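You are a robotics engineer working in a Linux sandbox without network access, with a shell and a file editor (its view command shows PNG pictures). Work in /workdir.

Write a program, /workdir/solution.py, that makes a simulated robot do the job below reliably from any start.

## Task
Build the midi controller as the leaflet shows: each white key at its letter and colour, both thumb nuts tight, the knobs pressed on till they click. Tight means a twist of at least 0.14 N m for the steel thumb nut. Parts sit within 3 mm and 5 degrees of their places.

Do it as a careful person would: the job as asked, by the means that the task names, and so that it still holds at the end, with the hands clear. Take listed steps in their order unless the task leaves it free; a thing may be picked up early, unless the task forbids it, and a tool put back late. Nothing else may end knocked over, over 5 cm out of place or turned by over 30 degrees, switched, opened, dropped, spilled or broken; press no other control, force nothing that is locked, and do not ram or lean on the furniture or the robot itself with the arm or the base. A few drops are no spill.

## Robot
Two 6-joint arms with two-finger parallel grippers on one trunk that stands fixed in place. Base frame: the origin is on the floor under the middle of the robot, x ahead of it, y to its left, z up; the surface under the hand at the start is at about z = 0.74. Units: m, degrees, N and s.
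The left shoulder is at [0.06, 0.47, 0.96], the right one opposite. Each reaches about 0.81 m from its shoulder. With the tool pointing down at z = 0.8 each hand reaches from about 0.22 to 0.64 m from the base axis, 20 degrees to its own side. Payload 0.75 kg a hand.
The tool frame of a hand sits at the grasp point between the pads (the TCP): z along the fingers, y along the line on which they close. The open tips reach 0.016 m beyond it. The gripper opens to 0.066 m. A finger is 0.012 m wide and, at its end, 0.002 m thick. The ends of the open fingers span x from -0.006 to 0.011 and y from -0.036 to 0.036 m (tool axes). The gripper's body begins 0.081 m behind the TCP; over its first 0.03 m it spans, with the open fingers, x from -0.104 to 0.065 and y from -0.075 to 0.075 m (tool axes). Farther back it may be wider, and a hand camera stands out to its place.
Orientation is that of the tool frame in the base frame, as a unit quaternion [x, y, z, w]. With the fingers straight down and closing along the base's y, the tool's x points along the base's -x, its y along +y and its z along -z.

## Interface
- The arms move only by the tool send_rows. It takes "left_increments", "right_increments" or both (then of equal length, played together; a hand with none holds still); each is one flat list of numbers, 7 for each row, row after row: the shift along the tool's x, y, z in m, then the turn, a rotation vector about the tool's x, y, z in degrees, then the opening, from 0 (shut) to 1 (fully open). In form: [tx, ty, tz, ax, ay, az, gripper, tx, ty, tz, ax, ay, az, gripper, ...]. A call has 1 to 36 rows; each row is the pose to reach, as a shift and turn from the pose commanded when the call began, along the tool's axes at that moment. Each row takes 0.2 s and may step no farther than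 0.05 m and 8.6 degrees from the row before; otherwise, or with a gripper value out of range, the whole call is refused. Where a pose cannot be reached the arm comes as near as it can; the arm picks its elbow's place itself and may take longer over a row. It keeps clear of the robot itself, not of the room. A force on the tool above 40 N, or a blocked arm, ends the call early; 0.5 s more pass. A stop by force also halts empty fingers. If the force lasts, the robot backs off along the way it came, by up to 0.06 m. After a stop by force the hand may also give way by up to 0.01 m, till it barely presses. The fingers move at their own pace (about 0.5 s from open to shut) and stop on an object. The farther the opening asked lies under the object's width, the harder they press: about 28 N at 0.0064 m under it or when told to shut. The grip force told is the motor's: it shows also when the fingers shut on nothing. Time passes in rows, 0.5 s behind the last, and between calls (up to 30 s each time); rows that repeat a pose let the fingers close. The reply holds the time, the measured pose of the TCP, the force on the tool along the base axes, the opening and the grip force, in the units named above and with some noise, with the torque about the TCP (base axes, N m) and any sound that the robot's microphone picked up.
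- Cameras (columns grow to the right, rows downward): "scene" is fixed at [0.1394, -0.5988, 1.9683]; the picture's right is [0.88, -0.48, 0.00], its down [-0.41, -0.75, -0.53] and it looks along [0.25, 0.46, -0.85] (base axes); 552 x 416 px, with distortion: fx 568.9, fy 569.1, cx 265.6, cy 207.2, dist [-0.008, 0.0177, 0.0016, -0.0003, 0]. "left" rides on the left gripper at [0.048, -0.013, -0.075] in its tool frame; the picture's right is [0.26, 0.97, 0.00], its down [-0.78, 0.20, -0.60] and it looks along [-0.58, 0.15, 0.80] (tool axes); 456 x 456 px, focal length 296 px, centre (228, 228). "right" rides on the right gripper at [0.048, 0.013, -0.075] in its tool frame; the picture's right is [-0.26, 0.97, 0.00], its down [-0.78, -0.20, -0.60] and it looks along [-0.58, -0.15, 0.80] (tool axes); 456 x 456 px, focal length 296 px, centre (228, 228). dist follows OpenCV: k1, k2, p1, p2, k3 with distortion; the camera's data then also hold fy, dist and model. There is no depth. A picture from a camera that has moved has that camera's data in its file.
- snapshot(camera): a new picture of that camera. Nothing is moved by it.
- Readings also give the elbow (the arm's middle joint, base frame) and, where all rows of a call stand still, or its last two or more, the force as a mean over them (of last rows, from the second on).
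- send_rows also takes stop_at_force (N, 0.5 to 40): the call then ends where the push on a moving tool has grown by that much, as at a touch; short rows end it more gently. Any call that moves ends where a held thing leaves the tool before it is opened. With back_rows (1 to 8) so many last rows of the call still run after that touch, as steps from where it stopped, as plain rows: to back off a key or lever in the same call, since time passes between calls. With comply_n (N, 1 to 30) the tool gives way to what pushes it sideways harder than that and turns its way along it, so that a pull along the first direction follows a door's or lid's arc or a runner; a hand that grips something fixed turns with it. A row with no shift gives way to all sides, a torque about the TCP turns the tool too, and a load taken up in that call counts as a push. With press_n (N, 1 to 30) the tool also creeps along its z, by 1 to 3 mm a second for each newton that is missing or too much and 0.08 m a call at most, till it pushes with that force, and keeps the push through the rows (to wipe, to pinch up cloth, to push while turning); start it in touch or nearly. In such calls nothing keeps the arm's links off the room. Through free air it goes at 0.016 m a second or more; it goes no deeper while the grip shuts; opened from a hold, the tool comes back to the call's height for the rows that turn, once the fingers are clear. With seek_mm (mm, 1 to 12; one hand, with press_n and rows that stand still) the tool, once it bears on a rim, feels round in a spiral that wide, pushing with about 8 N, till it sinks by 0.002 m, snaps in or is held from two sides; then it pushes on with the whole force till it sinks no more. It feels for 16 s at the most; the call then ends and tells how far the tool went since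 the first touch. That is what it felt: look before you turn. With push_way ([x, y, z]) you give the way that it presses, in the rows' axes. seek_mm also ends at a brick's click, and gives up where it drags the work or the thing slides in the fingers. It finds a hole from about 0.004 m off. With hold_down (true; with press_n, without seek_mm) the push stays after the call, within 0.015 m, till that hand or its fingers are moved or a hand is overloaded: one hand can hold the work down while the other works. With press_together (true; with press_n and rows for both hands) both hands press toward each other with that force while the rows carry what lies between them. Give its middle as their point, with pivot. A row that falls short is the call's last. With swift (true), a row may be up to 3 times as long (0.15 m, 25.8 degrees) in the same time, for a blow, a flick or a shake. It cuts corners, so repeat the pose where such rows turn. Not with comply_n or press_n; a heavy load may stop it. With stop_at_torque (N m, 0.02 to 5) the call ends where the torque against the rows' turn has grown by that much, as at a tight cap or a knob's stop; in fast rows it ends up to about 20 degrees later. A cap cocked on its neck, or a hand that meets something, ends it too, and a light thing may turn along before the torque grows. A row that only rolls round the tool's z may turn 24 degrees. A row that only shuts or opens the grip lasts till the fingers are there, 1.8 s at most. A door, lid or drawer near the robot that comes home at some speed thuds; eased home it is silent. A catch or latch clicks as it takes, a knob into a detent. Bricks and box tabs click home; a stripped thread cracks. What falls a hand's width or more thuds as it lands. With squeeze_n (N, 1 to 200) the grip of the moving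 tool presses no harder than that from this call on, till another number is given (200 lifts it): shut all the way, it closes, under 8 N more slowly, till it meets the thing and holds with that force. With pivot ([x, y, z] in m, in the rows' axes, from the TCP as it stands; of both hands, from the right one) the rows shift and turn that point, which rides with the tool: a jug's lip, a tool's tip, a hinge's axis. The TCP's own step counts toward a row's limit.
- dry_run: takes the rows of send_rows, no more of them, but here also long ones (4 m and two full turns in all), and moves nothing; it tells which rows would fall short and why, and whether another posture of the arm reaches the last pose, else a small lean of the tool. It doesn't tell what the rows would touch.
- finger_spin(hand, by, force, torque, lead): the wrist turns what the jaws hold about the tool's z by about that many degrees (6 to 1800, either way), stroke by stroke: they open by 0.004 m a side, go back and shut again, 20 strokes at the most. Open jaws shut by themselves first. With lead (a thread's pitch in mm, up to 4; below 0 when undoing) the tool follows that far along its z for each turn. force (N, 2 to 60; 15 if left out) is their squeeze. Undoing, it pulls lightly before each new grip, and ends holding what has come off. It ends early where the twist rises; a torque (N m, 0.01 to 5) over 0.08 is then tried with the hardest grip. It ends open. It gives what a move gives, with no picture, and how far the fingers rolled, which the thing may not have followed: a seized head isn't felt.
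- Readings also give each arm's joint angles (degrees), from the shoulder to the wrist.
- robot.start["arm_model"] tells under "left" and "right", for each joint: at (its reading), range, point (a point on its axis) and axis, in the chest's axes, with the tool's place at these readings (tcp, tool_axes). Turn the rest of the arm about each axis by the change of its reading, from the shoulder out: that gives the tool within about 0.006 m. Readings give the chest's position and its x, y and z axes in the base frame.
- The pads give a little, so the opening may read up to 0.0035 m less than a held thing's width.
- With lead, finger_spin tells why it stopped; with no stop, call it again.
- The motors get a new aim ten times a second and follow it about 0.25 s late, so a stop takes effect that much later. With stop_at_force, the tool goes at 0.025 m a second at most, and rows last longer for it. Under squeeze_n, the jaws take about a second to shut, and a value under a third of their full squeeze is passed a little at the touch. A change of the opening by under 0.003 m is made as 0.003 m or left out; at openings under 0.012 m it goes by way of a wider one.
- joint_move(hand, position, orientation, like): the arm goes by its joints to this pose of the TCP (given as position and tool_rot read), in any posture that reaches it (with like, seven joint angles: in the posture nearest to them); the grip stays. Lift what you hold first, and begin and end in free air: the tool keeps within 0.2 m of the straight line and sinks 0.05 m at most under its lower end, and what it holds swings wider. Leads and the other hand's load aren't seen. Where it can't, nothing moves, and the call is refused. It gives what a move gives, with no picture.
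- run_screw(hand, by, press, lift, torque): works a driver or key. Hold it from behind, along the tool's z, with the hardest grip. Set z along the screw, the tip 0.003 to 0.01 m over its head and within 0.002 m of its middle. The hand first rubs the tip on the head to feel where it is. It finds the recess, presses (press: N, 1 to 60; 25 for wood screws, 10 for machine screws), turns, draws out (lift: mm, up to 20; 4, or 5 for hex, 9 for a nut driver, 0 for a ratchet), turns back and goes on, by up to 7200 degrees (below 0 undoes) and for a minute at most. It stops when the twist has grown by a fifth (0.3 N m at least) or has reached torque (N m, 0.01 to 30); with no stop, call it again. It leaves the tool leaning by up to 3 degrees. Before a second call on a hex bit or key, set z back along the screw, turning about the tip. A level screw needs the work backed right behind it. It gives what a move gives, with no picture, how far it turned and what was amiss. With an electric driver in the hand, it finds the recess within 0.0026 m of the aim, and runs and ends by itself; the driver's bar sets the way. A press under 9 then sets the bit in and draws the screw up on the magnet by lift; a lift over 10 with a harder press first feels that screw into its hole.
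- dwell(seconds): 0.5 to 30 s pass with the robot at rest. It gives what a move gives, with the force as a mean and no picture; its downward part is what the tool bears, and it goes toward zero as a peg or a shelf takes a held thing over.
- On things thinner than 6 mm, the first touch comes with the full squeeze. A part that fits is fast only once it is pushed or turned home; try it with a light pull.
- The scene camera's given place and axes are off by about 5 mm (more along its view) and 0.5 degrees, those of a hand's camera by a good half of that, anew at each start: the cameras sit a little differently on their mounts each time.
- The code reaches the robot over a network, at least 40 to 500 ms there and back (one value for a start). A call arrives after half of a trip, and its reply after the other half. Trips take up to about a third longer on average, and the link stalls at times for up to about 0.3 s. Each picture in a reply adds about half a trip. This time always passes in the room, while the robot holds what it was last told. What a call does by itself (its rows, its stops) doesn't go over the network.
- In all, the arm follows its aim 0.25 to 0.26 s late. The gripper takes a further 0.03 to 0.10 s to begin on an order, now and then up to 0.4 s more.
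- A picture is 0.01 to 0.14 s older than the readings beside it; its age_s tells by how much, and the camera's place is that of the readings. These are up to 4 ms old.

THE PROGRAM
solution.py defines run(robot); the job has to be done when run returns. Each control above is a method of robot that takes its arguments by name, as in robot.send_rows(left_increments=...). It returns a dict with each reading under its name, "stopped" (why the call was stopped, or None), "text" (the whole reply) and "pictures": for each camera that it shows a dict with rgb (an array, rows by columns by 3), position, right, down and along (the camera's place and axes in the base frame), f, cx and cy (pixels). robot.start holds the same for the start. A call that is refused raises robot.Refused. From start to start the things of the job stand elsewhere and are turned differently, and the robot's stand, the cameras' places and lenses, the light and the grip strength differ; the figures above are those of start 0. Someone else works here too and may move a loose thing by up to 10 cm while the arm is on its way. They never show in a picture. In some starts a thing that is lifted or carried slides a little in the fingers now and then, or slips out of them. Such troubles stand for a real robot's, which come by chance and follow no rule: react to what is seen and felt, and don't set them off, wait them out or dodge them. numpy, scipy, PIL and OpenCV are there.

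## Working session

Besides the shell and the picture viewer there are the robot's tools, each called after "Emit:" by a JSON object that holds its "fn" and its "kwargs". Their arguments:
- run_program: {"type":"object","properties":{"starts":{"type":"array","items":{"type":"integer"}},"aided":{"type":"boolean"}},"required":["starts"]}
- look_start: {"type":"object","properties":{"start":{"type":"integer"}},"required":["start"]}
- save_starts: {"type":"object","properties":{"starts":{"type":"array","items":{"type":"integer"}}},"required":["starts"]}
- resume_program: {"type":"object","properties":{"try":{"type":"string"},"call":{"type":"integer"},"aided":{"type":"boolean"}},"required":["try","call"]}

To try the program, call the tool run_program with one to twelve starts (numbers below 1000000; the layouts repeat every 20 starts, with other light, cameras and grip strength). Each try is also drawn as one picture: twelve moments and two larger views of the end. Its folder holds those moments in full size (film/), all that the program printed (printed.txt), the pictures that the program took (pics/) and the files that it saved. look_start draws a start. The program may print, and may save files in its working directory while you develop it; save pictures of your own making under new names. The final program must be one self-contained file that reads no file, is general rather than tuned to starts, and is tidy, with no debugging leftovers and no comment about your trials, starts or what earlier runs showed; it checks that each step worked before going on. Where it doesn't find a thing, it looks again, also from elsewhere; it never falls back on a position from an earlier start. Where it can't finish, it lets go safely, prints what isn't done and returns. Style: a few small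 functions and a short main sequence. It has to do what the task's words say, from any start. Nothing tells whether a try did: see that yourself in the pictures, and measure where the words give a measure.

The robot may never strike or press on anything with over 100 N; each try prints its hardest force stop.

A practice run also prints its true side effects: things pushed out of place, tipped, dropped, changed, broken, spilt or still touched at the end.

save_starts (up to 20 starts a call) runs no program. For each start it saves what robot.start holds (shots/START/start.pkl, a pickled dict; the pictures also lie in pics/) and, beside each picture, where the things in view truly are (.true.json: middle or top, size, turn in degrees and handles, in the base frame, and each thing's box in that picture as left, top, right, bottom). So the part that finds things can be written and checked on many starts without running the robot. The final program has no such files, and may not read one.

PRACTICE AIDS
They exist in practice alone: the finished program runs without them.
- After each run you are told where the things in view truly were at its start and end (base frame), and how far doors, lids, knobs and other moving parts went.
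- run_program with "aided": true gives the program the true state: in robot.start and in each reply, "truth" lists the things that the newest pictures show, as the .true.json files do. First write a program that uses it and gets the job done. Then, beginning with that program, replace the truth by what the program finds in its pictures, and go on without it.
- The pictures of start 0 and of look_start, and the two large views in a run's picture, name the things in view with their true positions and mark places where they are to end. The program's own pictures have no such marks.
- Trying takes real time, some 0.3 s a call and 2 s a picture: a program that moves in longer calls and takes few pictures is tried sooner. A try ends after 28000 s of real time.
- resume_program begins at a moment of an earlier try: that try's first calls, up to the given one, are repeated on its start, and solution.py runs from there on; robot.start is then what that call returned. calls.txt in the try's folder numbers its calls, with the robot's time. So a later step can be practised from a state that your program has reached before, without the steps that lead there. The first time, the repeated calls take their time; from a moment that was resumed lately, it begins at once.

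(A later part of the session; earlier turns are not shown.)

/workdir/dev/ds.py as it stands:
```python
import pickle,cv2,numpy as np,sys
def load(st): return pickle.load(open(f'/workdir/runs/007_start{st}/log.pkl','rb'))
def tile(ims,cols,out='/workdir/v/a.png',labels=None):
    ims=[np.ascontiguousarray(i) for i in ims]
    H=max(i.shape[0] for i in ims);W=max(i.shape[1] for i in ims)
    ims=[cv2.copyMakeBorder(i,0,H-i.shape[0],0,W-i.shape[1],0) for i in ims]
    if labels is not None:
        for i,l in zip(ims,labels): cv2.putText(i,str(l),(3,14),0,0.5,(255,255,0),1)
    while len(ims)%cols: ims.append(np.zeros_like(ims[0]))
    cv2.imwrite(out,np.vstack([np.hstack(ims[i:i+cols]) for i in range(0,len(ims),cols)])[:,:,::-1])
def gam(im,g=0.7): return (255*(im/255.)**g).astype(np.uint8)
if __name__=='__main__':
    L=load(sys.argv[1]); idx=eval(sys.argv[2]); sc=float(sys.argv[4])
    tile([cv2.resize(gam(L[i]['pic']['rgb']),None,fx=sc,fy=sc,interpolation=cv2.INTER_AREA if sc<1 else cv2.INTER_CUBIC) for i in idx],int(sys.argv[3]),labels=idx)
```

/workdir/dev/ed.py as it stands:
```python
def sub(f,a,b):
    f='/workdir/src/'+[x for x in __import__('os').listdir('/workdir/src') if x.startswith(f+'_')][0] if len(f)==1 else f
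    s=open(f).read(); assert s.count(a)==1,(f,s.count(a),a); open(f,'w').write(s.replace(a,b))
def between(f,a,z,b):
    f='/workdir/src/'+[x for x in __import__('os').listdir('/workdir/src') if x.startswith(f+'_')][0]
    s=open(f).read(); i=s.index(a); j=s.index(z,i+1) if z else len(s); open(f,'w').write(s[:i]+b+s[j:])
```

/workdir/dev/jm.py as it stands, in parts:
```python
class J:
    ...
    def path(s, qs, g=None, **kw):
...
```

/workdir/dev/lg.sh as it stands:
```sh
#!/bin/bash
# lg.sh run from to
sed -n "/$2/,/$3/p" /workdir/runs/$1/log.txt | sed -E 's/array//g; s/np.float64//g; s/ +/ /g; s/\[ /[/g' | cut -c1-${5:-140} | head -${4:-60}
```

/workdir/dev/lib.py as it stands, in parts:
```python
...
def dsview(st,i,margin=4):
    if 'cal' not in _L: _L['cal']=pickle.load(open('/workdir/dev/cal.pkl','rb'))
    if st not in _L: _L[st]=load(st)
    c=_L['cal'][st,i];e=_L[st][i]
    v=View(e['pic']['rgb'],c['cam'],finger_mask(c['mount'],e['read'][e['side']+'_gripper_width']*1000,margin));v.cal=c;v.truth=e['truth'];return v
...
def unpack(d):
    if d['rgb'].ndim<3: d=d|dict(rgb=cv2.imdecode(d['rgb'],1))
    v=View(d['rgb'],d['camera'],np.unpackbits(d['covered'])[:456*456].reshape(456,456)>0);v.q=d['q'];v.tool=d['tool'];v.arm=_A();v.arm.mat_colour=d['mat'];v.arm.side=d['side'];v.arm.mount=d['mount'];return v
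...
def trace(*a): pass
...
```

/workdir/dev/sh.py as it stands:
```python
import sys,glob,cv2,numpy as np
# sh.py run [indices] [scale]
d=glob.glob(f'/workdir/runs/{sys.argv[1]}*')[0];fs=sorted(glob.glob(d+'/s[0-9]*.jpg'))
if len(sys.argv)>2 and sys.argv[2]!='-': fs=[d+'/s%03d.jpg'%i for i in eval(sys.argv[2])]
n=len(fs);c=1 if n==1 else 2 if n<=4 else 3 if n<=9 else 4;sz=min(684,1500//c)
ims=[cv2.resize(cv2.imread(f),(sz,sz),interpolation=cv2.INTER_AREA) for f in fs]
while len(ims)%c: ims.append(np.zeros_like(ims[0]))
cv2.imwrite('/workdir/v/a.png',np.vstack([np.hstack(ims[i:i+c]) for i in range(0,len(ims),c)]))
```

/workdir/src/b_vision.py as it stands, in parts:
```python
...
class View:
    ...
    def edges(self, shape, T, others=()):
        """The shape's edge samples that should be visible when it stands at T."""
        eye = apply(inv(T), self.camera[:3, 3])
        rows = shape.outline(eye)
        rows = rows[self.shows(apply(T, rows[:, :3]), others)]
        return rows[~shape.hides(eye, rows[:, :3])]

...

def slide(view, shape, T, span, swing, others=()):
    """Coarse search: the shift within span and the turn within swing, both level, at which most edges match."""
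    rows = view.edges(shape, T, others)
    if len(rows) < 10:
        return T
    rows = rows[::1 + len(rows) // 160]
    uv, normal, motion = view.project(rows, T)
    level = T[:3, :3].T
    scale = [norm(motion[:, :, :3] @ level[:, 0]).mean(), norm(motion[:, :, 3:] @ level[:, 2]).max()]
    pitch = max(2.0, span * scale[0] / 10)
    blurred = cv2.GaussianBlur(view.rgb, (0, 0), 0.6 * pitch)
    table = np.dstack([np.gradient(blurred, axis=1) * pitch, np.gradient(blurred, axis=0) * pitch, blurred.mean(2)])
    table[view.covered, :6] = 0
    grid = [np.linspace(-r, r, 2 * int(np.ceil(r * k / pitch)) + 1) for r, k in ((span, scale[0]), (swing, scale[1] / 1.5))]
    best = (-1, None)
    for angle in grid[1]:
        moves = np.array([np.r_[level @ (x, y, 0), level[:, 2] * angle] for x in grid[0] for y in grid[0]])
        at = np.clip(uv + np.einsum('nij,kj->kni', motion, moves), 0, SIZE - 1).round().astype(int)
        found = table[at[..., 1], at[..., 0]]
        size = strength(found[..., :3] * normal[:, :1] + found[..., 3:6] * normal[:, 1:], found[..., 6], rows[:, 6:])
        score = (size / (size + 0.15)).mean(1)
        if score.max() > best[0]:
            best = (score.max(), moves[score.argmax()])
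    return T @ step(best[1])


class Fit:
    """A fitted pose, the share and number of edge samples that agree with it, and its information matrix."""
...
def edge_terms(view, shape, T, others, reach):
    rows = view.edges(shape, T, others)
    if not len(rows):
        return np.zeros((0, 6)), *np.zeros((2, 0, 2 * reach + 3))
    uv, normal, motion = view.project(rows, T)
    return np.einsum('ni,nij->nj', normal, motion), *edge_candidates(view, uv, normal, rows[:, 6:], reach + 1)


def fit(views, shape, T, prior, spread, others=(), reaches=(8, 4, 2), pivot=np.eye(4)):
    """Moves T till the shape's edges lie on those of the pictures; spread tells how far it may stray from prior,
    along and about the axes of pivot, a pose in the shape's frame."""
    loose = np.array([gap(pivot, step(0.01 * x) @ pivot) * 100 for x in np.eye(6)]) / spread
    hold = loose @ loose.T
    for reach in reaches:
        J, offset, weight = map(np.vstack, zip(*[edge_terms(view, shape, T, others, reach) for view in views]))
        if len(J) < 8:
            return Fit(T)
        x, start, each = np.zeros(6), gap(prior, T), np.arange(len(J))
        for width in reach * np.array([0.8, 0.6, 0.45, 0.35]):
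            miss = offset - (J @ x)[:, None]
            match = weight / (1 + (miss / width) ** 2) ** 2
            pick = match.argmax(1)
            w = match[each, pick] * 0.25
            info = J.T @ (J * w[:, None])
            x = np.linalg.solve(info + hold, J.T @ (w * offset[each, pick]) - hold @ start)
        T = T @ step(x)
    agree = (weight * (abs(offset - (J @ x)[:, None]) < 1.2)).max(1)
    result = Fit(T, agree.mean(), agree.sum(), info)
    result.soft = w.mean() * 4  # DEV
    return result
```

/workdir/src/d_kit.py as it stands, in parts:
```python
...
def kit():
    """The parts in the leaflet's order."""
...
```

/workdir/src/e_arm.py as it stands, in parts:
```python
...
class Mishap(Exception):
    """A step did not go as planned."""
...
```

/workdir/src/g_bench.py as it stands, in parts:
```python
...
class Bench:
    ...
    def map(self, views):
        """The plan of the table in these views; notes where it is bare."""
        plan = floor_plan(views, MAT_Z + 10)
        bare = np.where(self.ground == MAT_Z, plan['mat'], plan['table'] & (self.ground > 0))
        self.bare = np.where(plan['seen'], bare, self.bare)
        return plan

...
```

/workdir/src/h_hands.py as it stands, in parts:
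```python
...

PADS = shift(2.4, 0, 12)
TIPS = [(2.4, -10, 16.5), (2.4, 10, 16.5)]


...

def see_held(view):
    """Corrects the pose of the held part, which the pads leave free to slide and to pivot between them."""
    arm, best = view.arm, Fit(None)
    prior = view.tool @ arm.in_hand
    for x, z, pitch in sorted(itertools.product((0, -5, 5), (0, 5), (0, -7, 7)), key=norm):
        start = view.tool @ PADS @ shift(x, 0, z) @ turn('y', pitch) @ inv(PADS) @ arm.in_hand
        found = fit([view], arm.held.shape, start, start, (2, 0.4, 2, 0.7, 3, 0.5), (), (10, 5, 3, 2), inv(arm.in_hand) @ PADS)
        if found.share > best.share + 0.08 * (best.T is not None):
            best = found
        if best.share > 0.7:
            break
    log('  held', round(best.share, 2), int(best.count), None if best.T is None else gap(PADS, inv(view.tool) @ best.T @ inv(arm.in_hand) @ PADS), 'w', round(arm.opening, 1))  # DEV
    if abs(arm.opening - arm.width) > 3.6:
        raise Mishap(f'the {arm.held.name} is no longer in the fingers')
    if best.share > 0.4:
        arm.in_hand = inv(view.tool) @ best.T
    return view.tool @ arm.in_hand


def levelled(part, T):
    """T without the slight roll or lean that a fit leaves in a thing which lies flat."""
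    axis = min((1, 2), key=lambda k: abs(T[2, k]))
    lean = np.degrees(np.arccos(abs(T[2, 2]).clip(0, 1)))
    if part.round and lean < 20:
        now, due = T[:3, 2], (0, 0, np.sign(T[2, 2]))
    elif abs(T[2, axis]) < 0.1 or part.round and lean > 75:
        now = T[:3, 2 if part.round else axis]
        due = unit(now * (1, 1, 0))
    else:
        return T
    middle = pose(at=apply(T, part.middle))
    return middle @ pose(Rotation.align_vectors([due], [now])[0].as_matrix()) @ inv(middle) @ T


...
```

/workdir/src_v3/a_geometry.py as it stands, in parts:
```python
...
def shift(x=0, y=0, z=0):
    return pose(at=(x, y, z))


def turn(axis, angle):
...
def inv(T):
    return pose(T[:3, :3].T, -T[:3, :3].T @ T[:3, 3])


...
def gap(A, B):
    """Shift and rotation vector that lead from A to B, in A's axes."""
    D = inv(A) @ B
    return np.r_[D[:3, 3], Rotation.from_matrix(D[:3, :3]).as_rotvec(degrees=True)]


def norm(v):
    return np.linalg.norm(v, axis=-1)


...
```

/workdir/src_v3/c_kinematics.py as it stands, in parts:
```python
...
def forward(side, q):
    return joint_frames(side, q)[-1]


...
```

```bash
cd /workdir && cat > dev/t2.py <<'E'
from lib import *
rows=[]
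for run in glob.glob('/workdir/runs/024_*'):
    T=pickle.load(open(run+'/trace.pkl','rb'))
    for a,b in zip(T,T[1:]):
        if a['kind']=='reply' and b['kind']=='look' and a['side']==b['side'] and b['n']==a['n']+1:
            d=forward(a['side'],b['q'])[:3,3]-forward(a['side'],a['q'])[:3,3]
            rows.append((a['call']=='joint_move',*(b['q']-a['q']),*(a['aim']-a['q']),*d))
R=np.array(rows)
for j in (0,1):
    r=R[R[:,0]==j];print('joint_move' if j else 'rows',len(r))
    print(' dq mean',r[:,1:7].mean(0),'sd',r[:,1:7].std(0));print(' aim-q',r[:,7:13].mean(0),'sd',r[:,7:13].std(0));print(' d',r[:,13:].mean(0),r[:,13:].std(0),np.percentile(norm(r[:,13:]),[50,90,100]))
r=R[R[:,0]==1]
print(r[::6,[1,7,2,8,3,9,13,14,15]][:25])
E
cd dev && python3 t2.py; cd ..; dev/lg.sh 024_start5 "MOVE D key" "MOVE G key" 70 120 | grep -v shot
```

```text
rows 634
 dq mean [-0.02  0.01 -0.01  0.01  0.03 -0.03] sd [0.03 0.08 0.17 0.1  0.14 0.11]
 aim-q [-0.01 -1.11 -0.54  0.05 -0.01 -0.03] sd [0.16 0.56 0.52 0.27 0.32 0.32]
 d [ 0.03  0.05 -0.03] [0.25 0.25 0.25] [0.39 0.65 1.29]
joint_move 127
 dq mean [-0.04  0.02  0.05 -0.03 -0.05 -0.03] sd [0.04 0.09 0.18 0.13 0.16 0.15]
 aim-q [-0.13 -0.37 -0.19 -0.07 -0.16  0.14] sd [0.19 0.3  0.29 0.33 0.28 0.37]
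 d [ 0.27  0.15 -0.43] [0.31 0.58 0.53] [0.62 1.51 3.83]
[[-0.02 -0.26  0.   -0.57  0.07 -0.13  0.07 -0.7  -0.73]
 [-0.09 -0.23  0.09 -0.48 -0.1  -0.11  0.61  0.27 -0.33]
 [-0.07 -0.19 -0.01 -0.51  0.09 -0.06  0.75  0.41 -0.17]
 [-0.05 -0.09  0.   -0.3   0.05 -0.37  0.41  0.67 -0.26]
 [-0.11 -0.13  0.01 -0.57  0.06 -0.11  1.01 -1.04 -0.4 ]
 [-0.12 -0.34  0.17 -0.43 -0.12 -0.93  0.14  1.02 -1.21]
 [-0.08 -0.28  0.07 -0.41 -0.09 -0.5   0.28  0.75 -0.26]
 [-0.03 -0.24  0.06 -0.51 -0.05  0.03  0.13 -0.25 -0.3 ]
 [ 0.   -0.05  0.07 -0.41 -0.12 -0.35 -0.04 -0.14 -0.39]
 [-0.08 -0.19 -0.06 -0.62  0.17 -0.04  0.52 -0.61 -0.16]
 [-0.03 -0.17  0.05 -0.7   0.02  0.15  0.21  0.22 -0.56]
 [-0.   -0.18 -0.01 -0.73  0.13 -0.09  0.06 -0.17 -0.47]
 [-0.05  0.03  0.07 -0.46 -0.14  0.    0.26  0.09 -0.13]
 [ 0.03 -0.03 -0.06 -0.35  0.22 -0.14 -0.04  0.26 -0.43]
 [ 0.03 -0.09 -0.09  0.06  0.25  0.23  0.05  0.29 -0.2 ]
 [ 0.   -0.03  0.03  0.17  0.01  0.18  0.27  0.18 -0.26]
 [-0.01 -0.01 -0.06 -0.02  0.14  0.07  0.15  0.18 -0.02]
 [-0.02 -0.06 -0.11  0.14  0.28 -0.05 -0.02  0.35 -0.35]
 [ 0.02  0.43 -0.09 -0.64  0.2  -0.67 -0.48 -0.2  -0.12]
 [-0.05 -0.21  0.16 -0.26  0.26 -0.7   0.34  1.87 -3.02]
 [-0.01 -0.01 -0.03 -0.15  0.12 -0.33 -0.22 -0.46 -0.24]
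 [-0.06 -0.18 -0.04 -0.32  0.18 -0.25  0.2  -0.35 -0.46]]
MOVE D key left (-12, 0.0, 9.5) 0 1 None t 309.9
 part D key 0.96 0.96 133 [-0.02 0.21 0.53 -0.3 0.27 -0.05]
settle 0 [0.89 -0.12 -0.18 0.93 -0.12 -0.16]
 grip 11.8 [0.64 -0.07 0.74 -0.14 -0.01 -0.16]
 held 0.83 51 [-0.15 0.18 -0.05 0.04 0.26 0.12] w 11.8
 case 0.72 331 [0.07 0.09 0.06 0.08 0.04 -0.07]
 miss [-1.02 3.38 17.92 -1.01 3.74 18.17]
settle 2 [-0.3 -0.36 -0.28 -0.29 -0.15 -0.23]
 held 0.86 53 [-0.16 0.06 0.21 0.03 -0.15 0.04] w 11.8
 case 0.7 259 [0.03 0.02 -0.29 0.02 -0.06 -0.01]
 miss [0.25 0.14 -0.65 0.27 0.53 -0.36]
 sink [-0.22 0.01 -0.82 -0.21 0.07 -0.31] [0.1 0. 1.3]
 sink [-0.31 -0.41 -0.05 -0.31 -0.41 0.28] [0.3 0.1 2.6]
 held 0.97 60 [-0.08 0. 0.02 0.01 0.16 -0.05] w 11.8
 end [0.2 -0.53 0.43 0.21 -0.48 0.55] drop 2.2737367544323206e-13
 case 0.79 547 [-0.15 -0.18 0.25 0.12 0.06 0.04]
 seated True 0.95 137 [0.27 -0.23 -0.21 0.27 -0.23 -0.11]
CHECKPOINT D key 207 cpu 62
MOVE E key left (-12, -4.7, 9.5) 6 1 None t 337.3
 part E key 0.95 0.95 129 [-0.14 0.44 0.36 0.34 0.35 -0.07]
settle 1 [0.91 -0.27 0.58 0.89 -0.27 0.63]
 grip 11.8 [0.62 0.1 0.35 -0.08 -0.02 -0.45]
 held 0.77 46 [-0.15 0.21 0.14 -0.01 0. 0.24] w 11.8
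 case 0.74 406 [0.24 -0.09 0.08 -0.08 0.01 -0.01]
 miss [-4.57 3.27 16.1 -4.49 3.96 17.06]
settle 1 [0.19 -0.28 0.3 0.23 0.07 0.36]
 held 0.84 50 [-0.08 0.06 0.23 0.01 -0.25 0.04] w 11.8
 case 0.75 346 [0.04 0.03 -0.28 0.03 -0.1 -0.05]
 miss [0.65 -0.3 -0.51 0.7 0.25 0.14]
settle 1 [-0.07 0.07 0.03 -0.07 0.06 0.11]
 sink [-0.09 0.34 -0.81 -0.11 0.14 -0.57] [-0.4 0.2 1.6]
 sink [-0.34 -0.3 -0.18 -0.35 -0.39 0.04] [1.7 0.1 4.1]
 held 0.98 58 [0.07 0.01 0.06 0.01 -0.14 -0.06] w 11.8
 end [0.09 -0.07 -0.35 0.09 -0.02 0.11] drop 0.0
 case 0.8 619 [-0.13 -0.04 0.11 -0.1 0.03 0.06]
 seated True 0.93 126 [0.13 -0.11 -0.22 0.13 -0.11 0.05]
CHECKPOINT E key 235 cpu 64
MOVE F key left (-35, 0, 9.5) 6 1 None t 365.0
 part F key 0.98 0.98 115 [-0.23 -0.22 0.05 -0.05 -0.14 -0.04]
settle 0 [0.15 0.08 0.12 0.18 0.13 0.19]
 grip 21.5 [-0.78 -0.78 1.11 -0.02 -0.09 0.2 ]
 held 0.78 63 [-0.78 0.45 1.38 -0.02 -0.23 0.38] w 21.5
 case 0.76 461 [-0.36 -0.27 0.03 0.07 0.16 0.09]
 miss [-0.89 -0.67 19.58 -0.9 -0.4 19.76]
settle 2 [-0. 0.37 -0.65 -0.01 0.58 -0.59]
 held 0.66 51 [0.03 0.04 0.03 -0.02 -0.38 0.12] w 21.5
 case 0.73 358 [0.13 0.39 -0.62 0.08 -0.01 -0.01]
 miss [0.28 0.68 -2. 0.27 1.02 -1.33]
settle 3 [-0.22 0.36 0.33 -0.21 0.21 0.3 ]
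 sink [0.01 0.17 -0.06 0.02 0.01 -0.1 ] [2. -1.3 2.6]
 sink [-1.17 -0.55 -0.64 -1.18 -0.43 -0.52] [0.8 -2.1 1.8]
 held 0.83 66 [0.63 -0.09 -0.38 0.01 0.19 -0.04] w 21.5
 end [-0.01 -0.47 0.54 -0.01 -0.34 0.3 ] drop 6.999846474586093
 case 0.79 617 [0.02 -0.18 0.39 -0.55 -0.17 0.09]
 seated True 0.99 110 [0.33 -0.16 -0.1 0.33 -0.13 0.34]
```

```bash
cd /workdir && for r in 024_start{1,2,5,7,0,3,11}; do echo == $r; grep -E "^MISHAP|^STUCK|seated False|LOST|  lies" runs/$r/log.txt | cut -c1-110 | uniq -c | head -14; grep -c "seated True" runs/$r/log.txt; grep "^  end" runs/$r/log.txt | python3 -c "
import sys,re
for l in sys.stdin:
    v=[float(x) for x in re.findall(r'-?\d+\.?\d*(?:e-?\d+)?',l)]
    print([round(x,1) for x in v[:3]],end=' ')
print()"; done
```

```text
== 024_start1
      1 MISHAP stopped in row 11 (right hand): the held thing left the tool; the commanded pose is now the measured on
      1 STUCK the contact strip is not to be found
      1   seated False 0.97 105 [-0.22  0.02  3.38 -0.24  0.68  4.69]
      1   seated False 0.98 172 [0.07 0.18 5.71 0.04 0.63 5.5 ]
      1   lies [(0.91), (0.91)] [ 0.05 -1.01  5.71 -7.11  0.18 -0.56]
      1 STUCK there is no way to bring the F key to its place
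      2 MISHAP the G key does not go down
      1 STUCK the G key would not go in
3
[0.4, 1.2, -0.4] [0.4, 0.6, 0.6] [0.2, -0.2, 2.1] [0.7, 0.3, 1.5] [0.2, 0.0, 7.8] [3.5, -0.7, 14.4] [4.4, -1.5, 16.3] [1.2, -0.2, 9.4] [4.5, -2.0, 18.0] [4.0, -0.5, 17.4] [3.4, -0.7, 12.8] [4.0, 0.0, 16.9] [4.8, -1.2, 17.6] [0.9, 0.1, 8.3] [0.7, -1.6, 15.6] [0.2, -1.3, 10.2] 
== 024_start2
      2 MISHAP the E key cannot be put in as it is held
      1 STUCK the E key would not go in
      1 MISHAP the fingers missed
9
[-0.1, -0.7, -0.7] [0.1, 0.2, 0.1] [0.1, 0.1, -0.4] [0.1, -0.5, 0.6] [0.2, 0.1, 2.6] [0.8, -0.2, 2.5] [0.5, -0.6, 2.7] [-0.4, -0.7, 0.5] [-0.3, -1.1, -0.2] 
== 024_start5
      1 MISHAP the F# key cannot be put in as it is held
      1 MISHAP stopped in row 5 (left hand): the held thing left the tool; the commanded pose is now the measured one
12
[-0.4, 0.2, 0.8] [0.3, 0.2, -0.7] [0.2, -0.5, 0.4] [0.1, -0.1, -0.3] [-0.0, -0.5, 0.5] [0.1, -0.0, 1.6] [0.1, 0.2, 0.1] [-0.4, -0.2, -0.9] [0.9, 1.0, -0.2] [-0.0, 0.3, 0.8] [0.5, 0.2, -0.3] [3.8, 3.2, 18.1] [5.3, 1.7, 17.9] [6.3, 1.3, 26.6] [-0.3, -0.8, -0.1] 
== 024_start7
      1 MISHAP the G key cannot be put in as it is held
9
[-0.9, 0.3, -0.4] [0.1, 0.4, -0.7] [-0.2, 0.2, -0.7] [0.0, 0.3, -0.2] [0.2, 0.5, 2.5] [0.2, 0.5, 0.6] [0.1, -1.0, -1.2] [-0.4, -0.9, -0.2] [-0.2, -1.0, -0.7] 
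== 024_start0
      1 STUCK there is no way to bring the control rail to its place
0

== 024_start3
      1 MISHAP stopped in row 5 (right hand): the held thing left the tool; the commanded pose is now the measured one
      1 STUCK there is no way to bring the left thumb nut to its place
      2 MISHAP stopped in row 6 (right hand): the held thing left the tool; the commanded pose is now the measured one
      1 STUCK the right thumb nut would not go in
      1   shot 20 LOST orange knob
      1   shot 22 LOST orange knob
      1   shot 24 LOST orange knob
      1   shot 26 LOST orange knob
      1   shot 28 LOST orange knob
      1   shot 30 LOST orange knob
      1 MISHAP the orange knob does not go down
      1   shot 34 LOST orange knob
      1   shot 36 LOST orange knob
      1   shot 38 LOST orange knob
2
[-0.4, 0.8, 2.2] [-0.1, 1.1, 1.8] 
== 024_start11
      1   shot 7 LOST left thumb nut
      1   shot 8 LOST left thumb nut
      1   shot 9 LOST left thumb nut
      1   shot 11 LOST left thumb nut
      1   shot 13 LOST left thumb nut
      1 MISHAP the left thumb nut does not go down
      2 MISHAP stopped in row 6 (left hand): the held thing left the tool; the commanded pose is now the measured one
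      1 STUCK the left thumb nut would not go in
      2 MISHAP stopped in row 6 (right hand): the held thing left the tool; the commanded pose is now the measured one
      1 STUCK the right thumb nut would not go in
3
[0.4, 0.4, 1.1] [1.4, -0.7, 6.9] [0.3, -0.8, 0.9] [1.2, 0.7, 3.9] 
```

```bash
cd /workdir && grep -n "3.8  3.2\|3.8[0-9]* *3.2" runs/024_start5/log.txt | head; dev/lg.sh 024_start5 "MOVE G# key" "CHECKPOINT end" 75 130; dev/lg.sh 024_start2 "fingers missed" "settle" 8; grep -B7 "fingers missed" runs/024_start2/log.txt | cut -c1-150
```

```text
349:  end [ 3.79  3.17 18.07  3.85  3.26 15.35] drop 0.0
MISHAP the fingers missed
spot F key 0.98 (([261.62, 299.85, 739.76]), ([0.01, 0. , 1. ]))
MOVE F key left (-35, 0, 9.5) 6 1 (([348., 92., 749.]), 15) t 488.8
 part F key 0.99 0.99 117 [0.21 0.89 -0.01 -0.37 0.01 0. ]
 shot 23 fetch F key
settle 0 [0.44 -0.84 0.62 0.43 -0.75 0.59]
STUCK the E key would not go in
CHECKPOINT stuck E key 270 cpu 78
MOVE F key left (-35, 0, 9.5) 6 1 (([348.,  92., 749.]), 15) t 457.5
  part F key 0.99 0.99 119 [-0.13  0.58  0.37 -0.38  0.    0.51]
  shot 22 fetch F key
settle 0 [ 0.31 -0.92  0.05  0.29 -0.8   0.03]
  grip 11.1 [ 0.07 -0.47  0.45  0.03  0.11  0.22]
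MISHAP the fingers missed
```

```bash
cd /workdir && sed -n 325,392p runs/024_start5/log.txt | sed -E 's/ +/ /g' | cut -c1-120; grep -A3 "shot 23 fetch F" runs/024_start2/log.txt | cut -c1-120
```

```text
 end [ 0.5 0.22 -0.28 0.51 0.13 0.78] drop 0.0
 shot 58 end D# key
 case 0.88 1261 [-0.15 0.17 0.44 -0.16 -0.19 -0.01]
 seated True 0.78 91 [0.22 0.05 0.81 0.22 0.15 0.49]
 shot 59 in D# key
CHECKPOINT D# key 516 cpu 84
MOVE F# key right (-36, 0, 17.5) 36 1 None t 711.9
 part F# key 0.87 0.89 114 [ 0.29 0.21 -0.41 -0.09 0.06 -0.59]
 shot 60 fetch F# key
settle 0 [ 0.31 0.16 -0.31 0.32 0.16 -0.32]
 grip 10.0 [ 0.26 -0.42 0.55 0.04 -0.14 0.39]
 held 0.78 52 [ 0.55 0.26 -0.06 -0.17 7.32 0.09] w 10.0
 case 0.84 755 [-0.02 0.11 0.63 -0.11 0.08 -0.05]
 miss [-0.43 -3.74 24.63 0.05 -3.74 16.58]
 shot 61 hover F# key
settle 5 [ 0.31 -0.26 1.16 0.31 -0.28 1.14]
 held 0.76 50 [ 5.54 0.15 5.08 -0.35 0.63 0.11] w 10.0
 case 0.81 616 [ 0.05 0.07 -0.22 0.05 0.03 0.01]
 miss [ 8.1 -1.79 0.29 8.12 -1.34 -0.59]
 shot 62 hover F# key
settle 1 [-0.36 0.07 -0.03 -0.36 0.11 0.02]
 sink [ 0.77 -0.34 0.81 0.77 -0.29 0.62] [0.9 0.9 2.9]
 sink [ 3.67 4.09 15.71 3.68 3.8 14.28] [-0.3 1.8 11.9]
 held 0.75 47 [ 0.04 0.02 -0.95 -0.29 1.09 0.11] w 10.0
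 end [ 3.79 3.17 18.07 3.85 3.26 15.35] drop 0.0
 shot 63 end F# key
 held 0.75 45 [ 0.29 0.01 -0.15 -0.15 0.74 0.04] w 10.0
 case 0.81 750 [-0.15 0.01 -0.07 -0.08 0.07 -0. ]
 miss [-1.61 -0.41 20.5 -1.6 -0.31 19.7 ]
 shot 64 hover F# key
settle 3 [ 0.54 0.01 0.24 0.53 -0.11 0.38]
 held 0.74 44 [-0.2 0.04 -0.3 -0.13 0.62 -0.01] w 10.0
 case 0.8 578 [ 0.47 -0.25 -0.05 0.11 -0.11 0.04]
 miss [ 1.11 -1.15 0.93 1.11 -1.03 0.42]
 shot 65 hover F# key
settle 2 [ 0.13 -0.33 0.25 0.14 0.03 0.44]
 sink [ 0.1 0.02 -0.08 0.11 0.32 0.12] [0.3 1.5 0.5]
 sink [ 0.81 2.96 16.09 0.81 2.9 15.35] [-2.5 -1.1 14.3]
 held 0.73 44 [ 4.91 0.35 -0.06 -0.34 -0.37 0.25] w 10.0
 end [ 5.26 1.68 17.93 5.28 2.25 17.56] drop 0.0
 shot 66 end F# key
 held 0.74 44 [ 0.18 0.03 -0.4 0.01 0.29 -0.03] w 10.0
 case 0.77 659 [-0.31 0.27 0.13 -0.15 0.09 -0.02]
 miss [-1.61 -4.78 15.91 -1.61 -4.65 16.03]
 shot 67 hover F# key
settle 5 [-0.13 -0.21 -0.41 -0.13 -0.44 -0.45]
 held 0.76 46 [ 0.43 -0.28 4.38 0.31 1.76 -0.4 ] w 10.0
 case 0.76 566 [ 0.02 -0.46 -0.85 0.01 -0.07 -0.03]
 miss [ 3.36 0.12 -1.62 3.38 -0.45 -3.7 ]
 shot 68 hover F# key
settle 1 [ 0.23 -0.52 -0.58 0.24 -0.37 -0.49]
 sink [ 0.88 -1.54 -0.89 0.9 -1. -0.78] [-0.1 0.3 1.9]
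 sink [ 4.29 2.06 16.04 4.31 2.04 14.78] [ 0. 2.3 12.9]
 held 0.7 42 [-0.16 0.08 0.19 0.08 6.79 0.04] w 10.0
 end [ 6.3 1.26 26.62 6.96 1.49 17.27] drop 0.0
 shot 69 end F# key
MISHAP the F# key cannot be put in as it is held
 held 0.75 44 [-0.11 0.02 0.2 0.07 -0.16 -0. ] w 10.0
settle 1 [ 0.93 -0.5 -0.6 0.93 -0.51 -0.63]
 part F# key 0.06 0.69 68 [-1.21 -0.24 -0.1 1. -0.03 -1.18]
 shot 70 down F# key
MOVE F# key left (-3, 0, 17.5) 12 1 None t 759.3
 part F# key 0.46 0.6 83 [-0.4 -0.07 0. -1.24 -0.05 1.68]
 shot 71 fetch F# key
settle 0 [1.07 0.47 0.21 1.07 0.51 0.2 ]
 grip 10.0 [ 0.26 1.22 0.86 0.11 0.06 -0.07]
 SAID 622 ['stopped in row 5 (left hand): the held thing left the tool; the commanded pose is now the measured one']
MISHAP stopped in row 5 (left hand): the held thing left the tool; the commanded pose is now the measured one
  shot 23 fetch F key
settle 0 [ 0.44 -0.84  0.62  0.43 -0.75  0.59]
  grip 21.5 [ 0.38 -0.52  0.9   0.14  0.2  -0.24]
  held 0.72 57 [-1.2   0.56  1.81 -0.04 -0.16  0.4 ] w 21.5
```

```bash
cd /workdir && python3 dev/sh.py 024_start5 "[61,62,63,68,70,71]"; cp v/a.png v/b.png; python3 dev/sh.py 024_start2 "[22,23]"
```

```text
(no output)
```

View /workdir/v/b.png

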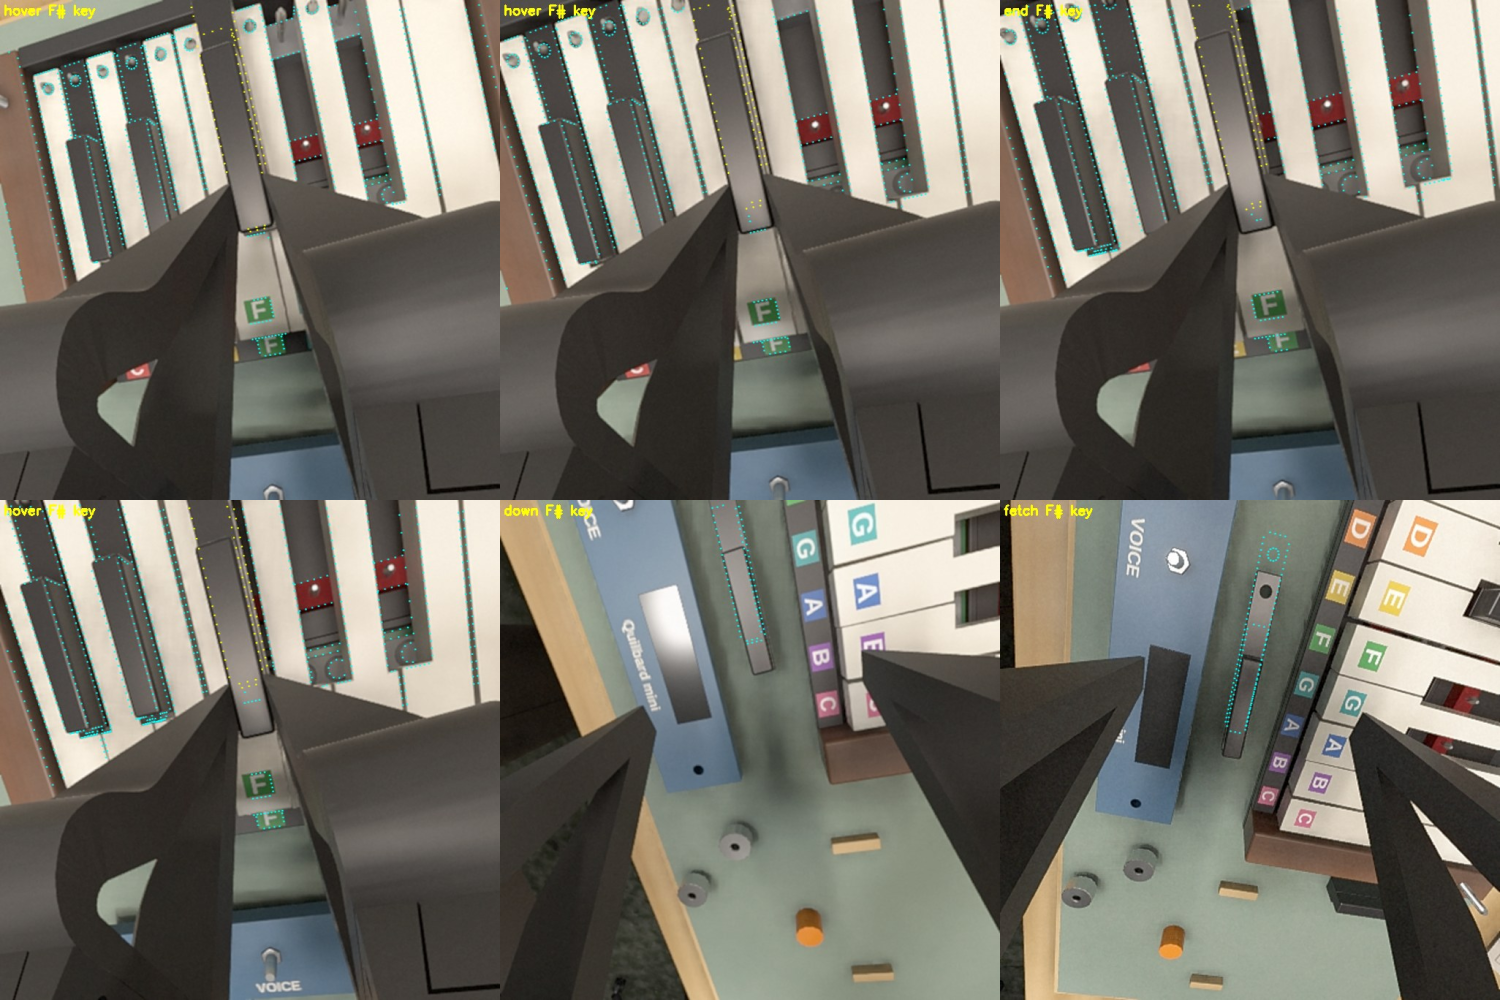

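View /workdir/v/a.png

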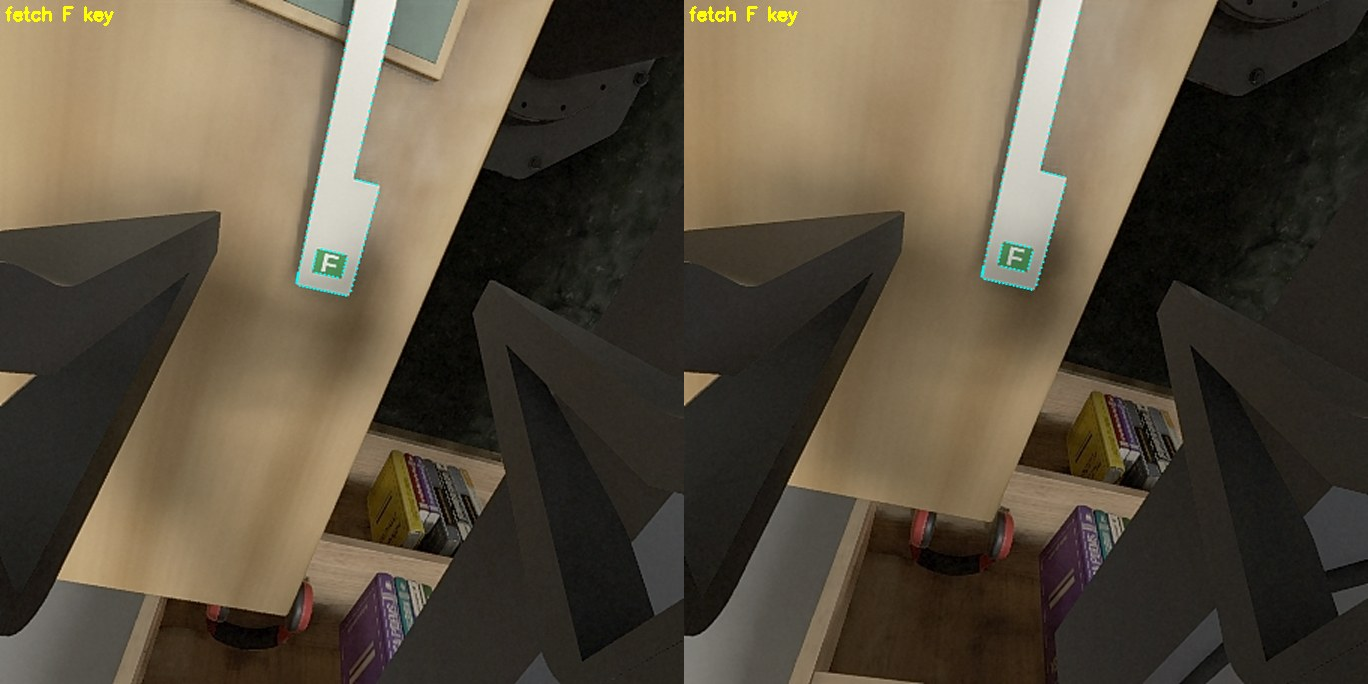

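```bash
cd /workdir && cp -r src src_v4 && cat dev/c4.py && cat > dev/t3.py <<'E'
from lib import *
import collections
P={p.name:p for p in kit()}
S=collections.defaultdict(list)
for f in sorted(glob.glob('/workdir/runs/024_*/v[0-9]*.pkl')):
    d=pickle.load(open(f,'rb'));tag=d['tag'];k,name=tag.split(' ',1)
    if name not in P or k not in('hover','fetch'): continue
    v=unpack(d);p=P[name];T=d['items'][-1]
    rows=v.edges(p.shape,T);J,off,w=edge_terms(v,p.shape,T,(),2);ag=(w*(abs(off)<1.2)).max(1);c=abs(rows[:,3:6]).argmax(1)
    S[k,p.kind].append([x for j in range(3) for x in((c==j).sum(),ag[c==j].mean() if (c==j).any() else np.nan)])
    if '024_start5' in f and 'F#' in tag: print(f[-8:],tag,np.array(S[k,p.kind][-1]))
for k,v in sorted(S.items()): print(k,len(v),np.nanmedian(v,0),np.nanpercentile(v,10,0))
E
cd dev && python3 t3.py 2>/dev/null
```

```text
from lib import *
import json
STAND={0:(0,0),10:(0,0),12:(0,0),1:(-50,0),11:(-50,0),14:(-50,0),2:(-100,-150),4:(0,-50),6:(0,-50),5:(-100,0),9:(-100,-50),16:(-100,-50),15:(-100,-100),17:(-100,-100),19:(-100,-100)}
def truth(st):
    d={}
    for f in glob.glob(f'/workdir/shots/{st%20}/pics/*.true.json'):
        for t in json.load(open(f))['things']: d[t['name'],tuple(t['centre'])]=t
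    return list(d.values())
def survey_data(st,run='009'):
    d=pickle.load(open(f'/workdir/runs/{run}_start{st}/survey.pkl','rb'))
    dx,dy=STAND.get(st%20,(-50,-100))
    V=[unpack(v) for v in d['views']]
    for side in SIGN:
        W=[v for v in V if v.arm.side==side];m=np.nanmedian([mat_colour(v,d['case']) for v in W if v.shows(apply(d['case'],[(54,0,19.4)]))[0]],0)
        for v in W: v.arm.mat_colour=m/m.mean()*v.arm.mat_colour.mean()
    return V,d['case'],shift(575+dx,40+dy,749)@inv(d['case'])
if __name__=='__main__':
  ims=[]
  for st in eval(sys.argv[1]):
    V,case,toT=survey_data(st);t0=time.time()
    plan=floor_plan(V,MAT_Z+10);ground=ground_plan(V);mat=ground==TABLE_Z
    P=kit();others=[(CASE,case)];TT=truth(st);im=planpic(plan);s=''
    for p in sorted(P,key=lambda p:-np.ptp(p.corners,axis=0)[0]):
        f=search(p,V,plan,others,ground)
        if f.T is None: s+=f' [{p.name} none]';continue
        p.T=f.T;others.append((p.shape,f.T));c=apply(toT@f.T,p.middle)
        t=min(TT,key=lambda t:norm(np.array(t['centre'])*1000-c));e=norm(np.array(t['centre'])*1000-c);tilt=np.degrees(np.arccos(f.T[2,2]))
        same=t['name'].replace('low ','')==p.name.lower() or p.kind in ('black','nut','rail') and p.kind in t['name']
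        s+=f' {p.name[:2] if p.kind!="strip" else "st"}{f.score*100:.0f}'+(f'/t{tilt:.0f}' if tilt>4 else '')+('' if e<4 and same and abs(tilt-t.get('tilt',0))<5 else f'<{c[0]:.0f},{c[1]:.0f},{c[2]:.0f}>' if e>12 else f'!({e:.0f},{t.get("tilt")},{t["name"]})')
    print(st,f'{time.time()-t0:.0f}s',s)
    h=heights(others)>0;cv2.drawContours(im,cv2.findContours(h[::-1,::-1].astype(np.uint8),cv2.RETR_LIST,1)[0],-1,(255,0,255),1);cv2.drawContours(im,cv2.findContours(mat[::-1,::-1].astype(np.uint8),cv2.RETR_LIST,1)[0],-1,(0,255,255),1);ims.append(im)
  tile(ims,2,out=sys.argv[2])
v060.pkl fetch F# key [99.    0.94 20.    0.78  9.    0.62]
v061.pkl hover F# key [54.    0.87  9.    0.66  4.    0.  ]
v062.pkl hover F# key [57.    0.87  7.    0.06  3.    0.66]
v064.pkl hover F# key [54.    0.81  5.    0.11  2.    0.98]
v065.pkl hover F# key [54.    0.83  5.    0.07  2.    0.99]
v067.pkl hover F# key [53.    0.8   6.    0.02  0.     nan]
v068.pkl hover F# key [56.    0.87  6.    0.02  0.     nan]
v071.pkl fetch F# key [122.     0.67  16.     0.05   0.      nan]
v072.pkl fetch F# key [100.     0.86  16.     0.68   0.      nan]
v073.pkl hover F# key [49.    0.84 15.    0.71  0.     nan]
v074.pkl hover F# key [49.    0.89 15.    0.78  0.     nan]
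('fetch', 'black') 8 [110.     0.83  16.     0.73   4.5    0.68] [98.7   0.72 12.    0.41  0.    0.56]
('fetch', 'knob') 2 [15.    0.97 18.    0.97 22.    0.85] [15.    0.96 18.    0.97 22.    0.77]
('fetch', 'nut') 5 [24.    0.84 31.    0.84 14.    0.7 ] [21.    0.65 25.    0.67 14.    0.55]
('fetch', 'rail') 2 [183.     0.75  45.5    0.8    0.5    0.8 ] [158.2    0.74  44.3    0.77   0.1    0.8 ]
('fetch', 'strip') 4 [253.5    0.83  45.     0.69   0.      nan] [243.6    0.79  44.3    0.65   0.      nan]
('fetch', 'white') 41 [96.    0.98 32.    0.97  6.    0.97] [76.    0.98 32.    0.93  0.    0.8 ]
('hover', 'black') 14 [50.    0.85  8.    0.58  0.    0.82] [46.2   0.8   5.    0.03  0.    0.2 ]
('hover', 'knob') 12 [ 5.    0.99 17.    0.96  0.    0.98] [ 4.    0.99 17.    0.96  0.    0.98]
('hover', 'nut') 10 [11.    0.97 30.    0.86  0.    0.87] [ 9.9   0.73 30.    0.8   0.    0.76]
('hover', 'rail') 4 [136.     0.67  43.5    0.77   0.      nan] [121.3    0.58  40.     0.64   0.      nan]
('hover', 'strip') 6 [198.5    0.69  44.     0.61   0.      nan] [176.5    0.64  43.     0.45   0.      nan]
('hover', 'white') 81 [45.    0.94 23.    0.95  0.    0.97] [39.    0.78 15.    0.53  0.    0.71]
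```

```bash
cd /workdir && mv src/h_hands2.py src/j_fasten.py && mv src/i_job.py src/k_job.py && cat > /tmp/e.py <<'E'
import sys;sys.path.insert(0,'/workdir/dev')
from ed import *
sub('b','''def slide(view''','''def balance(rows):
    """Weights for edge samples under which a long thing's few cross edges count as much as its sides."""
    across = abs(rows[:, 4]) > 0.75
    weight = 1 / np.maximum(np.where(across, across.sum(), (~across).sum()), 6)
    return weight / weight.sum()


def slide(view''')
sub('b','''    rows = rows[::1 + len(rows) // 160]
''','''    across = abs(rows[:, 4]) > 0.75
    rows = np.vstack([some[::1 + len(some) // 90] for some in (rows[across], rows[~across])])
''')
sub('b',"score = (size / (size + 0.15)).mean(1)","score = size / (size + 0.15) @ balance(rows)")
sub('b',"return np.zeros((0, 6)), *np.zeros((2, 0, 2 * reach + 3))","return rows, np.zeros((0, 6)), *np.zeros((2, 0, 2 * reach + 3))")
sub('b',"return np.einsum('ni,nij->nj', normal, motion), *edge","return rows, np.einsum('ni,nij->nj', normal, motion), *edge")
sub('b',"J, offset, weight = map(","rows, J, offset, weight = map(")
sub('b','''    result = Fit(T, agree.mean(), agree.sum(), info)
    result.soft = w.mean() * 4  # DEV
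    return result
''','''    return Fit(T, agree @ balance(rows), agree.sum(), info)
''')
between('h','def see_held','def levelled','''def see_held(view):
    """Corrects the pose of the held part, which the pads leave free to slide and to pivot between them."""
    arm, best = view.arm, Fit(None)
    if abs(arm.opening - arm.width) > 3.6:
        raise Mishap(f'the {arm.held.name} is no longer in the fingers')
    for slip in sorted(itertools.product((0, -5, 5), (0, -5, 5), (0, -7, 7)), key=norm):
        start = view.tool @ PADS @ shift(slip[0], 0, slip[1]) @ turn('y', slip[2]) @ inv(PADS) @ arm.gripped
        found = fit([view], arm.held.shape, start, start, HELD_SPREAD, (), (8, 5, 3, 2), inv(arm.gripped) @ PADS)
        found.score = found.share - 0.012 * norm(slip)
        best = max(best, found, key=lambda f: f.score)
        if best.share > 0.8:
            break
    if best.share > 0.4:
        arm.in_hand = inv(view.tool) @ best.T
    moved = gap(PADS, arm.in_hand @ inv(arm.gripped) @ PADS)
    log('  held', round(best.share, 2), int(best.count), moved, 'w', round(arm.opening, 1))  # DEV
    if norm(moved / HELD_SPREAD) > 2:
        arm.gripped = arm.in_hand
    return view.tool @ arm.in_hand


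''')
sub('h',"PADS = shift(2.4, 0, 12)\n","PADS = shift(2.4, 0, 12)\nHELD_SPREAD = np.array([2, 0.4, 2, 0.7, 3, 0.5])\n")
E
python3 /tmp/e.py && cat > dev/t4.py <<'E'
from lib import *
P={p.name:p for p in kit()}
def log(*a): print(*a)
for run in sys.argv[1:]:
  anchor=None
  for f in sorted(glob.glob(f'/workdir/runs/{run}/v[0-9]*.pkl')):
    d=pickle.load(open(f,'rb'));k,name=d['tag'].split(' ',1)
    if k=='fetch': anchor=None
    if name not in P or k not in('hover','end') or P[name].kind not in os.environ['K']: continue
    v=unpack(d);a=v.arm;a.held=P[name];a.opening=a.width=d['opening']
    if anchor is None: anchor=d['in_hand']
    a.gripped=a.in_hand=anchor;t0=time.time();print(f[-8:-4],d['tag'],end='');see_held(v);anchor=a.gripped
E
cd dev && K=black python3 t4.py 024_start5 024_start2 024_start7
```

```text
v049 hover C# keyv050 hover C# keyv051 end C# keyv056 hover D# keyv057 hover D# keyv058 end D# keyv061 hover F# keyv062 hover F# keyv063 end F# keyv064 hover F# keyv065 hover F# keyv066 end F# keyv067 hover F# keyv068 hover F# keyv069 end F# keyv073 hover F# keyv074 hover F# keyv075 end F# keyv057 hover C# keyv058 hover C# keyv059 end C# key
```

```bash
cd /workdir/dev && sed -i 's/^def log(\*a): print(\*a)/import lib;lib.log=print/' t4.py && K=black python3 t4.py 024_start5 024_start2; K=striprail python3 t4.py 024_start5 024_start2 024_start3 024_start11 024_start7
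```

```text
v049 hover C# key  held 0.79 48 [-0.01  0.02 -0.07 -0.03  0.18 -0.02] w 10.0
v050 hover C# key  held 0.71 47 [ 0.02  0.03 -0.17 -0.    0.1  -0.02] w 10.0
v051 end C# key  held 0.77 47 [-0.22 -0.05  0.43  0.04  0.25 -0.06] w 10.0
v056 hover D# key  held 0.75 52 [ 0.08  0.63  2.95 -0.31 -0.68  0.25] w 10.0
v057 hover D# key  held 0.77 53 [ 0.07  0.04 -0.11 -0.09 -0.35  0.02] w 10.0
v058 end D# key  held 0.7 51 [-0.17  0.01  0.58 -0.02 -0.89  0.07] w 10.0
v061 hover F# key  held 0.89 49 [-5.43  0.    4.46 -0.01  7.43 -0.09] w 10.0
v062 hover F# key  held 0.83 44 [ 1.17  0.02 -0.31  0.05  0.99  0.05] w 10.0
v063 end F# key  held 0.89 51 [ 1.21  0.04 -0.46  0.08  1.13  0.03] w 10.0
v064 hover F# key  held 0.87 51 [ 1.13  0.04 -0.38  0.09  1.11  0.01] w 10.0
v065 hover F# key  held 0.82 45 [ 1.13  0.04 -0.43  0.07  1.21  0.  ] w 10.0
v066 end F# key  held 0.75 36 [ 0.11  0.18  0.78 -0.15 -0.49  0.11] w 10.0
v067 hover F# key  held 0.86 46 [ 0.08  0.32 -0.55 -0.72 -0.61  0.39] w 10.0
v068 hover F# key  held 0.82 46 [ 2.3   0.11 -3.6  -0.33 -5.55  0.1 ] w 10.0
v069 end F# key  held 0.87 52 [ 0.04  0.06 -0.08  0.02  0.54  0.01] w 10.0
v073 hover F# key  held 0.84 53 [-0.06  0.09  0.24  0.03  0.05  0.  ] w 10.0
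v074 hover F# key  held 0.86 55 [-0.04  0.11  0.27  0.03  0.   -0.  ] w 10.0
v075 end F# key  held 0.75 48 [ 0.06  0.01  0.24  0.04  0.1  -0.02] w 10.0
v057 hover C# key  held 0.87 38 [-0.08  0.06  0.69 -0.16  5.43  0.21] w 9.9
v058 hover C# key  held 0.95 45 [ 0.11  0.37  0.08 -0.25  6.83  0.27] w 9.7
v059 end C# key  held 0.86 39 [ 0.01  0.17  0.22 -0.13  0.63  0.06] w 9.7
v002 hover contact strip  held 0.71 166 [ 0.04  0.02 -0.09 -0.04  0.02  0.02] w 18.9
v003 hover contact strip  held 0.69 151 [-0.13  0.02  0.04 -0.05  0.93  0.03] w 18.9
v004 end contact strip  held 0.64 136 [-0.01  0.03 -0.1  -0.1   0.98 -0.01] w 18.9
v002 hover contact strip  held 0.59 155 [ 0.   -0.    0.01 -0.   -0.02 -0.01] w 18.7
v003 hover contact strip  held 0.51 139 [ 0.03 -0.02  0.03 -0.02  0.02 -0.01] w 18.7
v004 end contact strip  held 0.6 149 [-0.02 -0.06  0.25  0.01 -0.45 -0.06] w 18.7
v002 hover control rail  held 0.76 113 [ 0.   -0.03 -0.01  0.03  0.01  0.03] w 45.2
v003 hover control rail  held 0.76 116 [-0.08  0.    0.19 -0.07 -0.14 -0.06] w 45.2
v004 end control rail  held 0.63 104 [-0.09  0.05  0.12 -0.07 -0.16 -0.11] w 45.2
v002 hover control rail  held 0.75 154 [-0.01  0.03  0.12 -0.01 -0.09  0.04] w 45.3
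v003 hover control rail  held 0.65 127 [ 0.01  0.04 -0.08  0.01 -0.18  0.  ] w 45.3
v004 end control rail  held 0.65 139 [-0.06  0.06  0.13  0.1   0.95 -0.08] w 45.3
v002 hover contact strip  held 0.68 176 [-0.11 -0.02  0.13  0.04 -0.03 -0.01] w 18.8
v003 hover contact strip  held 0.67 166 [-0.32 -0.04  0.29  0.05  0.    0.  ] w 18.8
v004 end contact strip  held 0.65 151 [-0.3  -0.02  0.24  0.01  0.01  0.02] w 18.8
```

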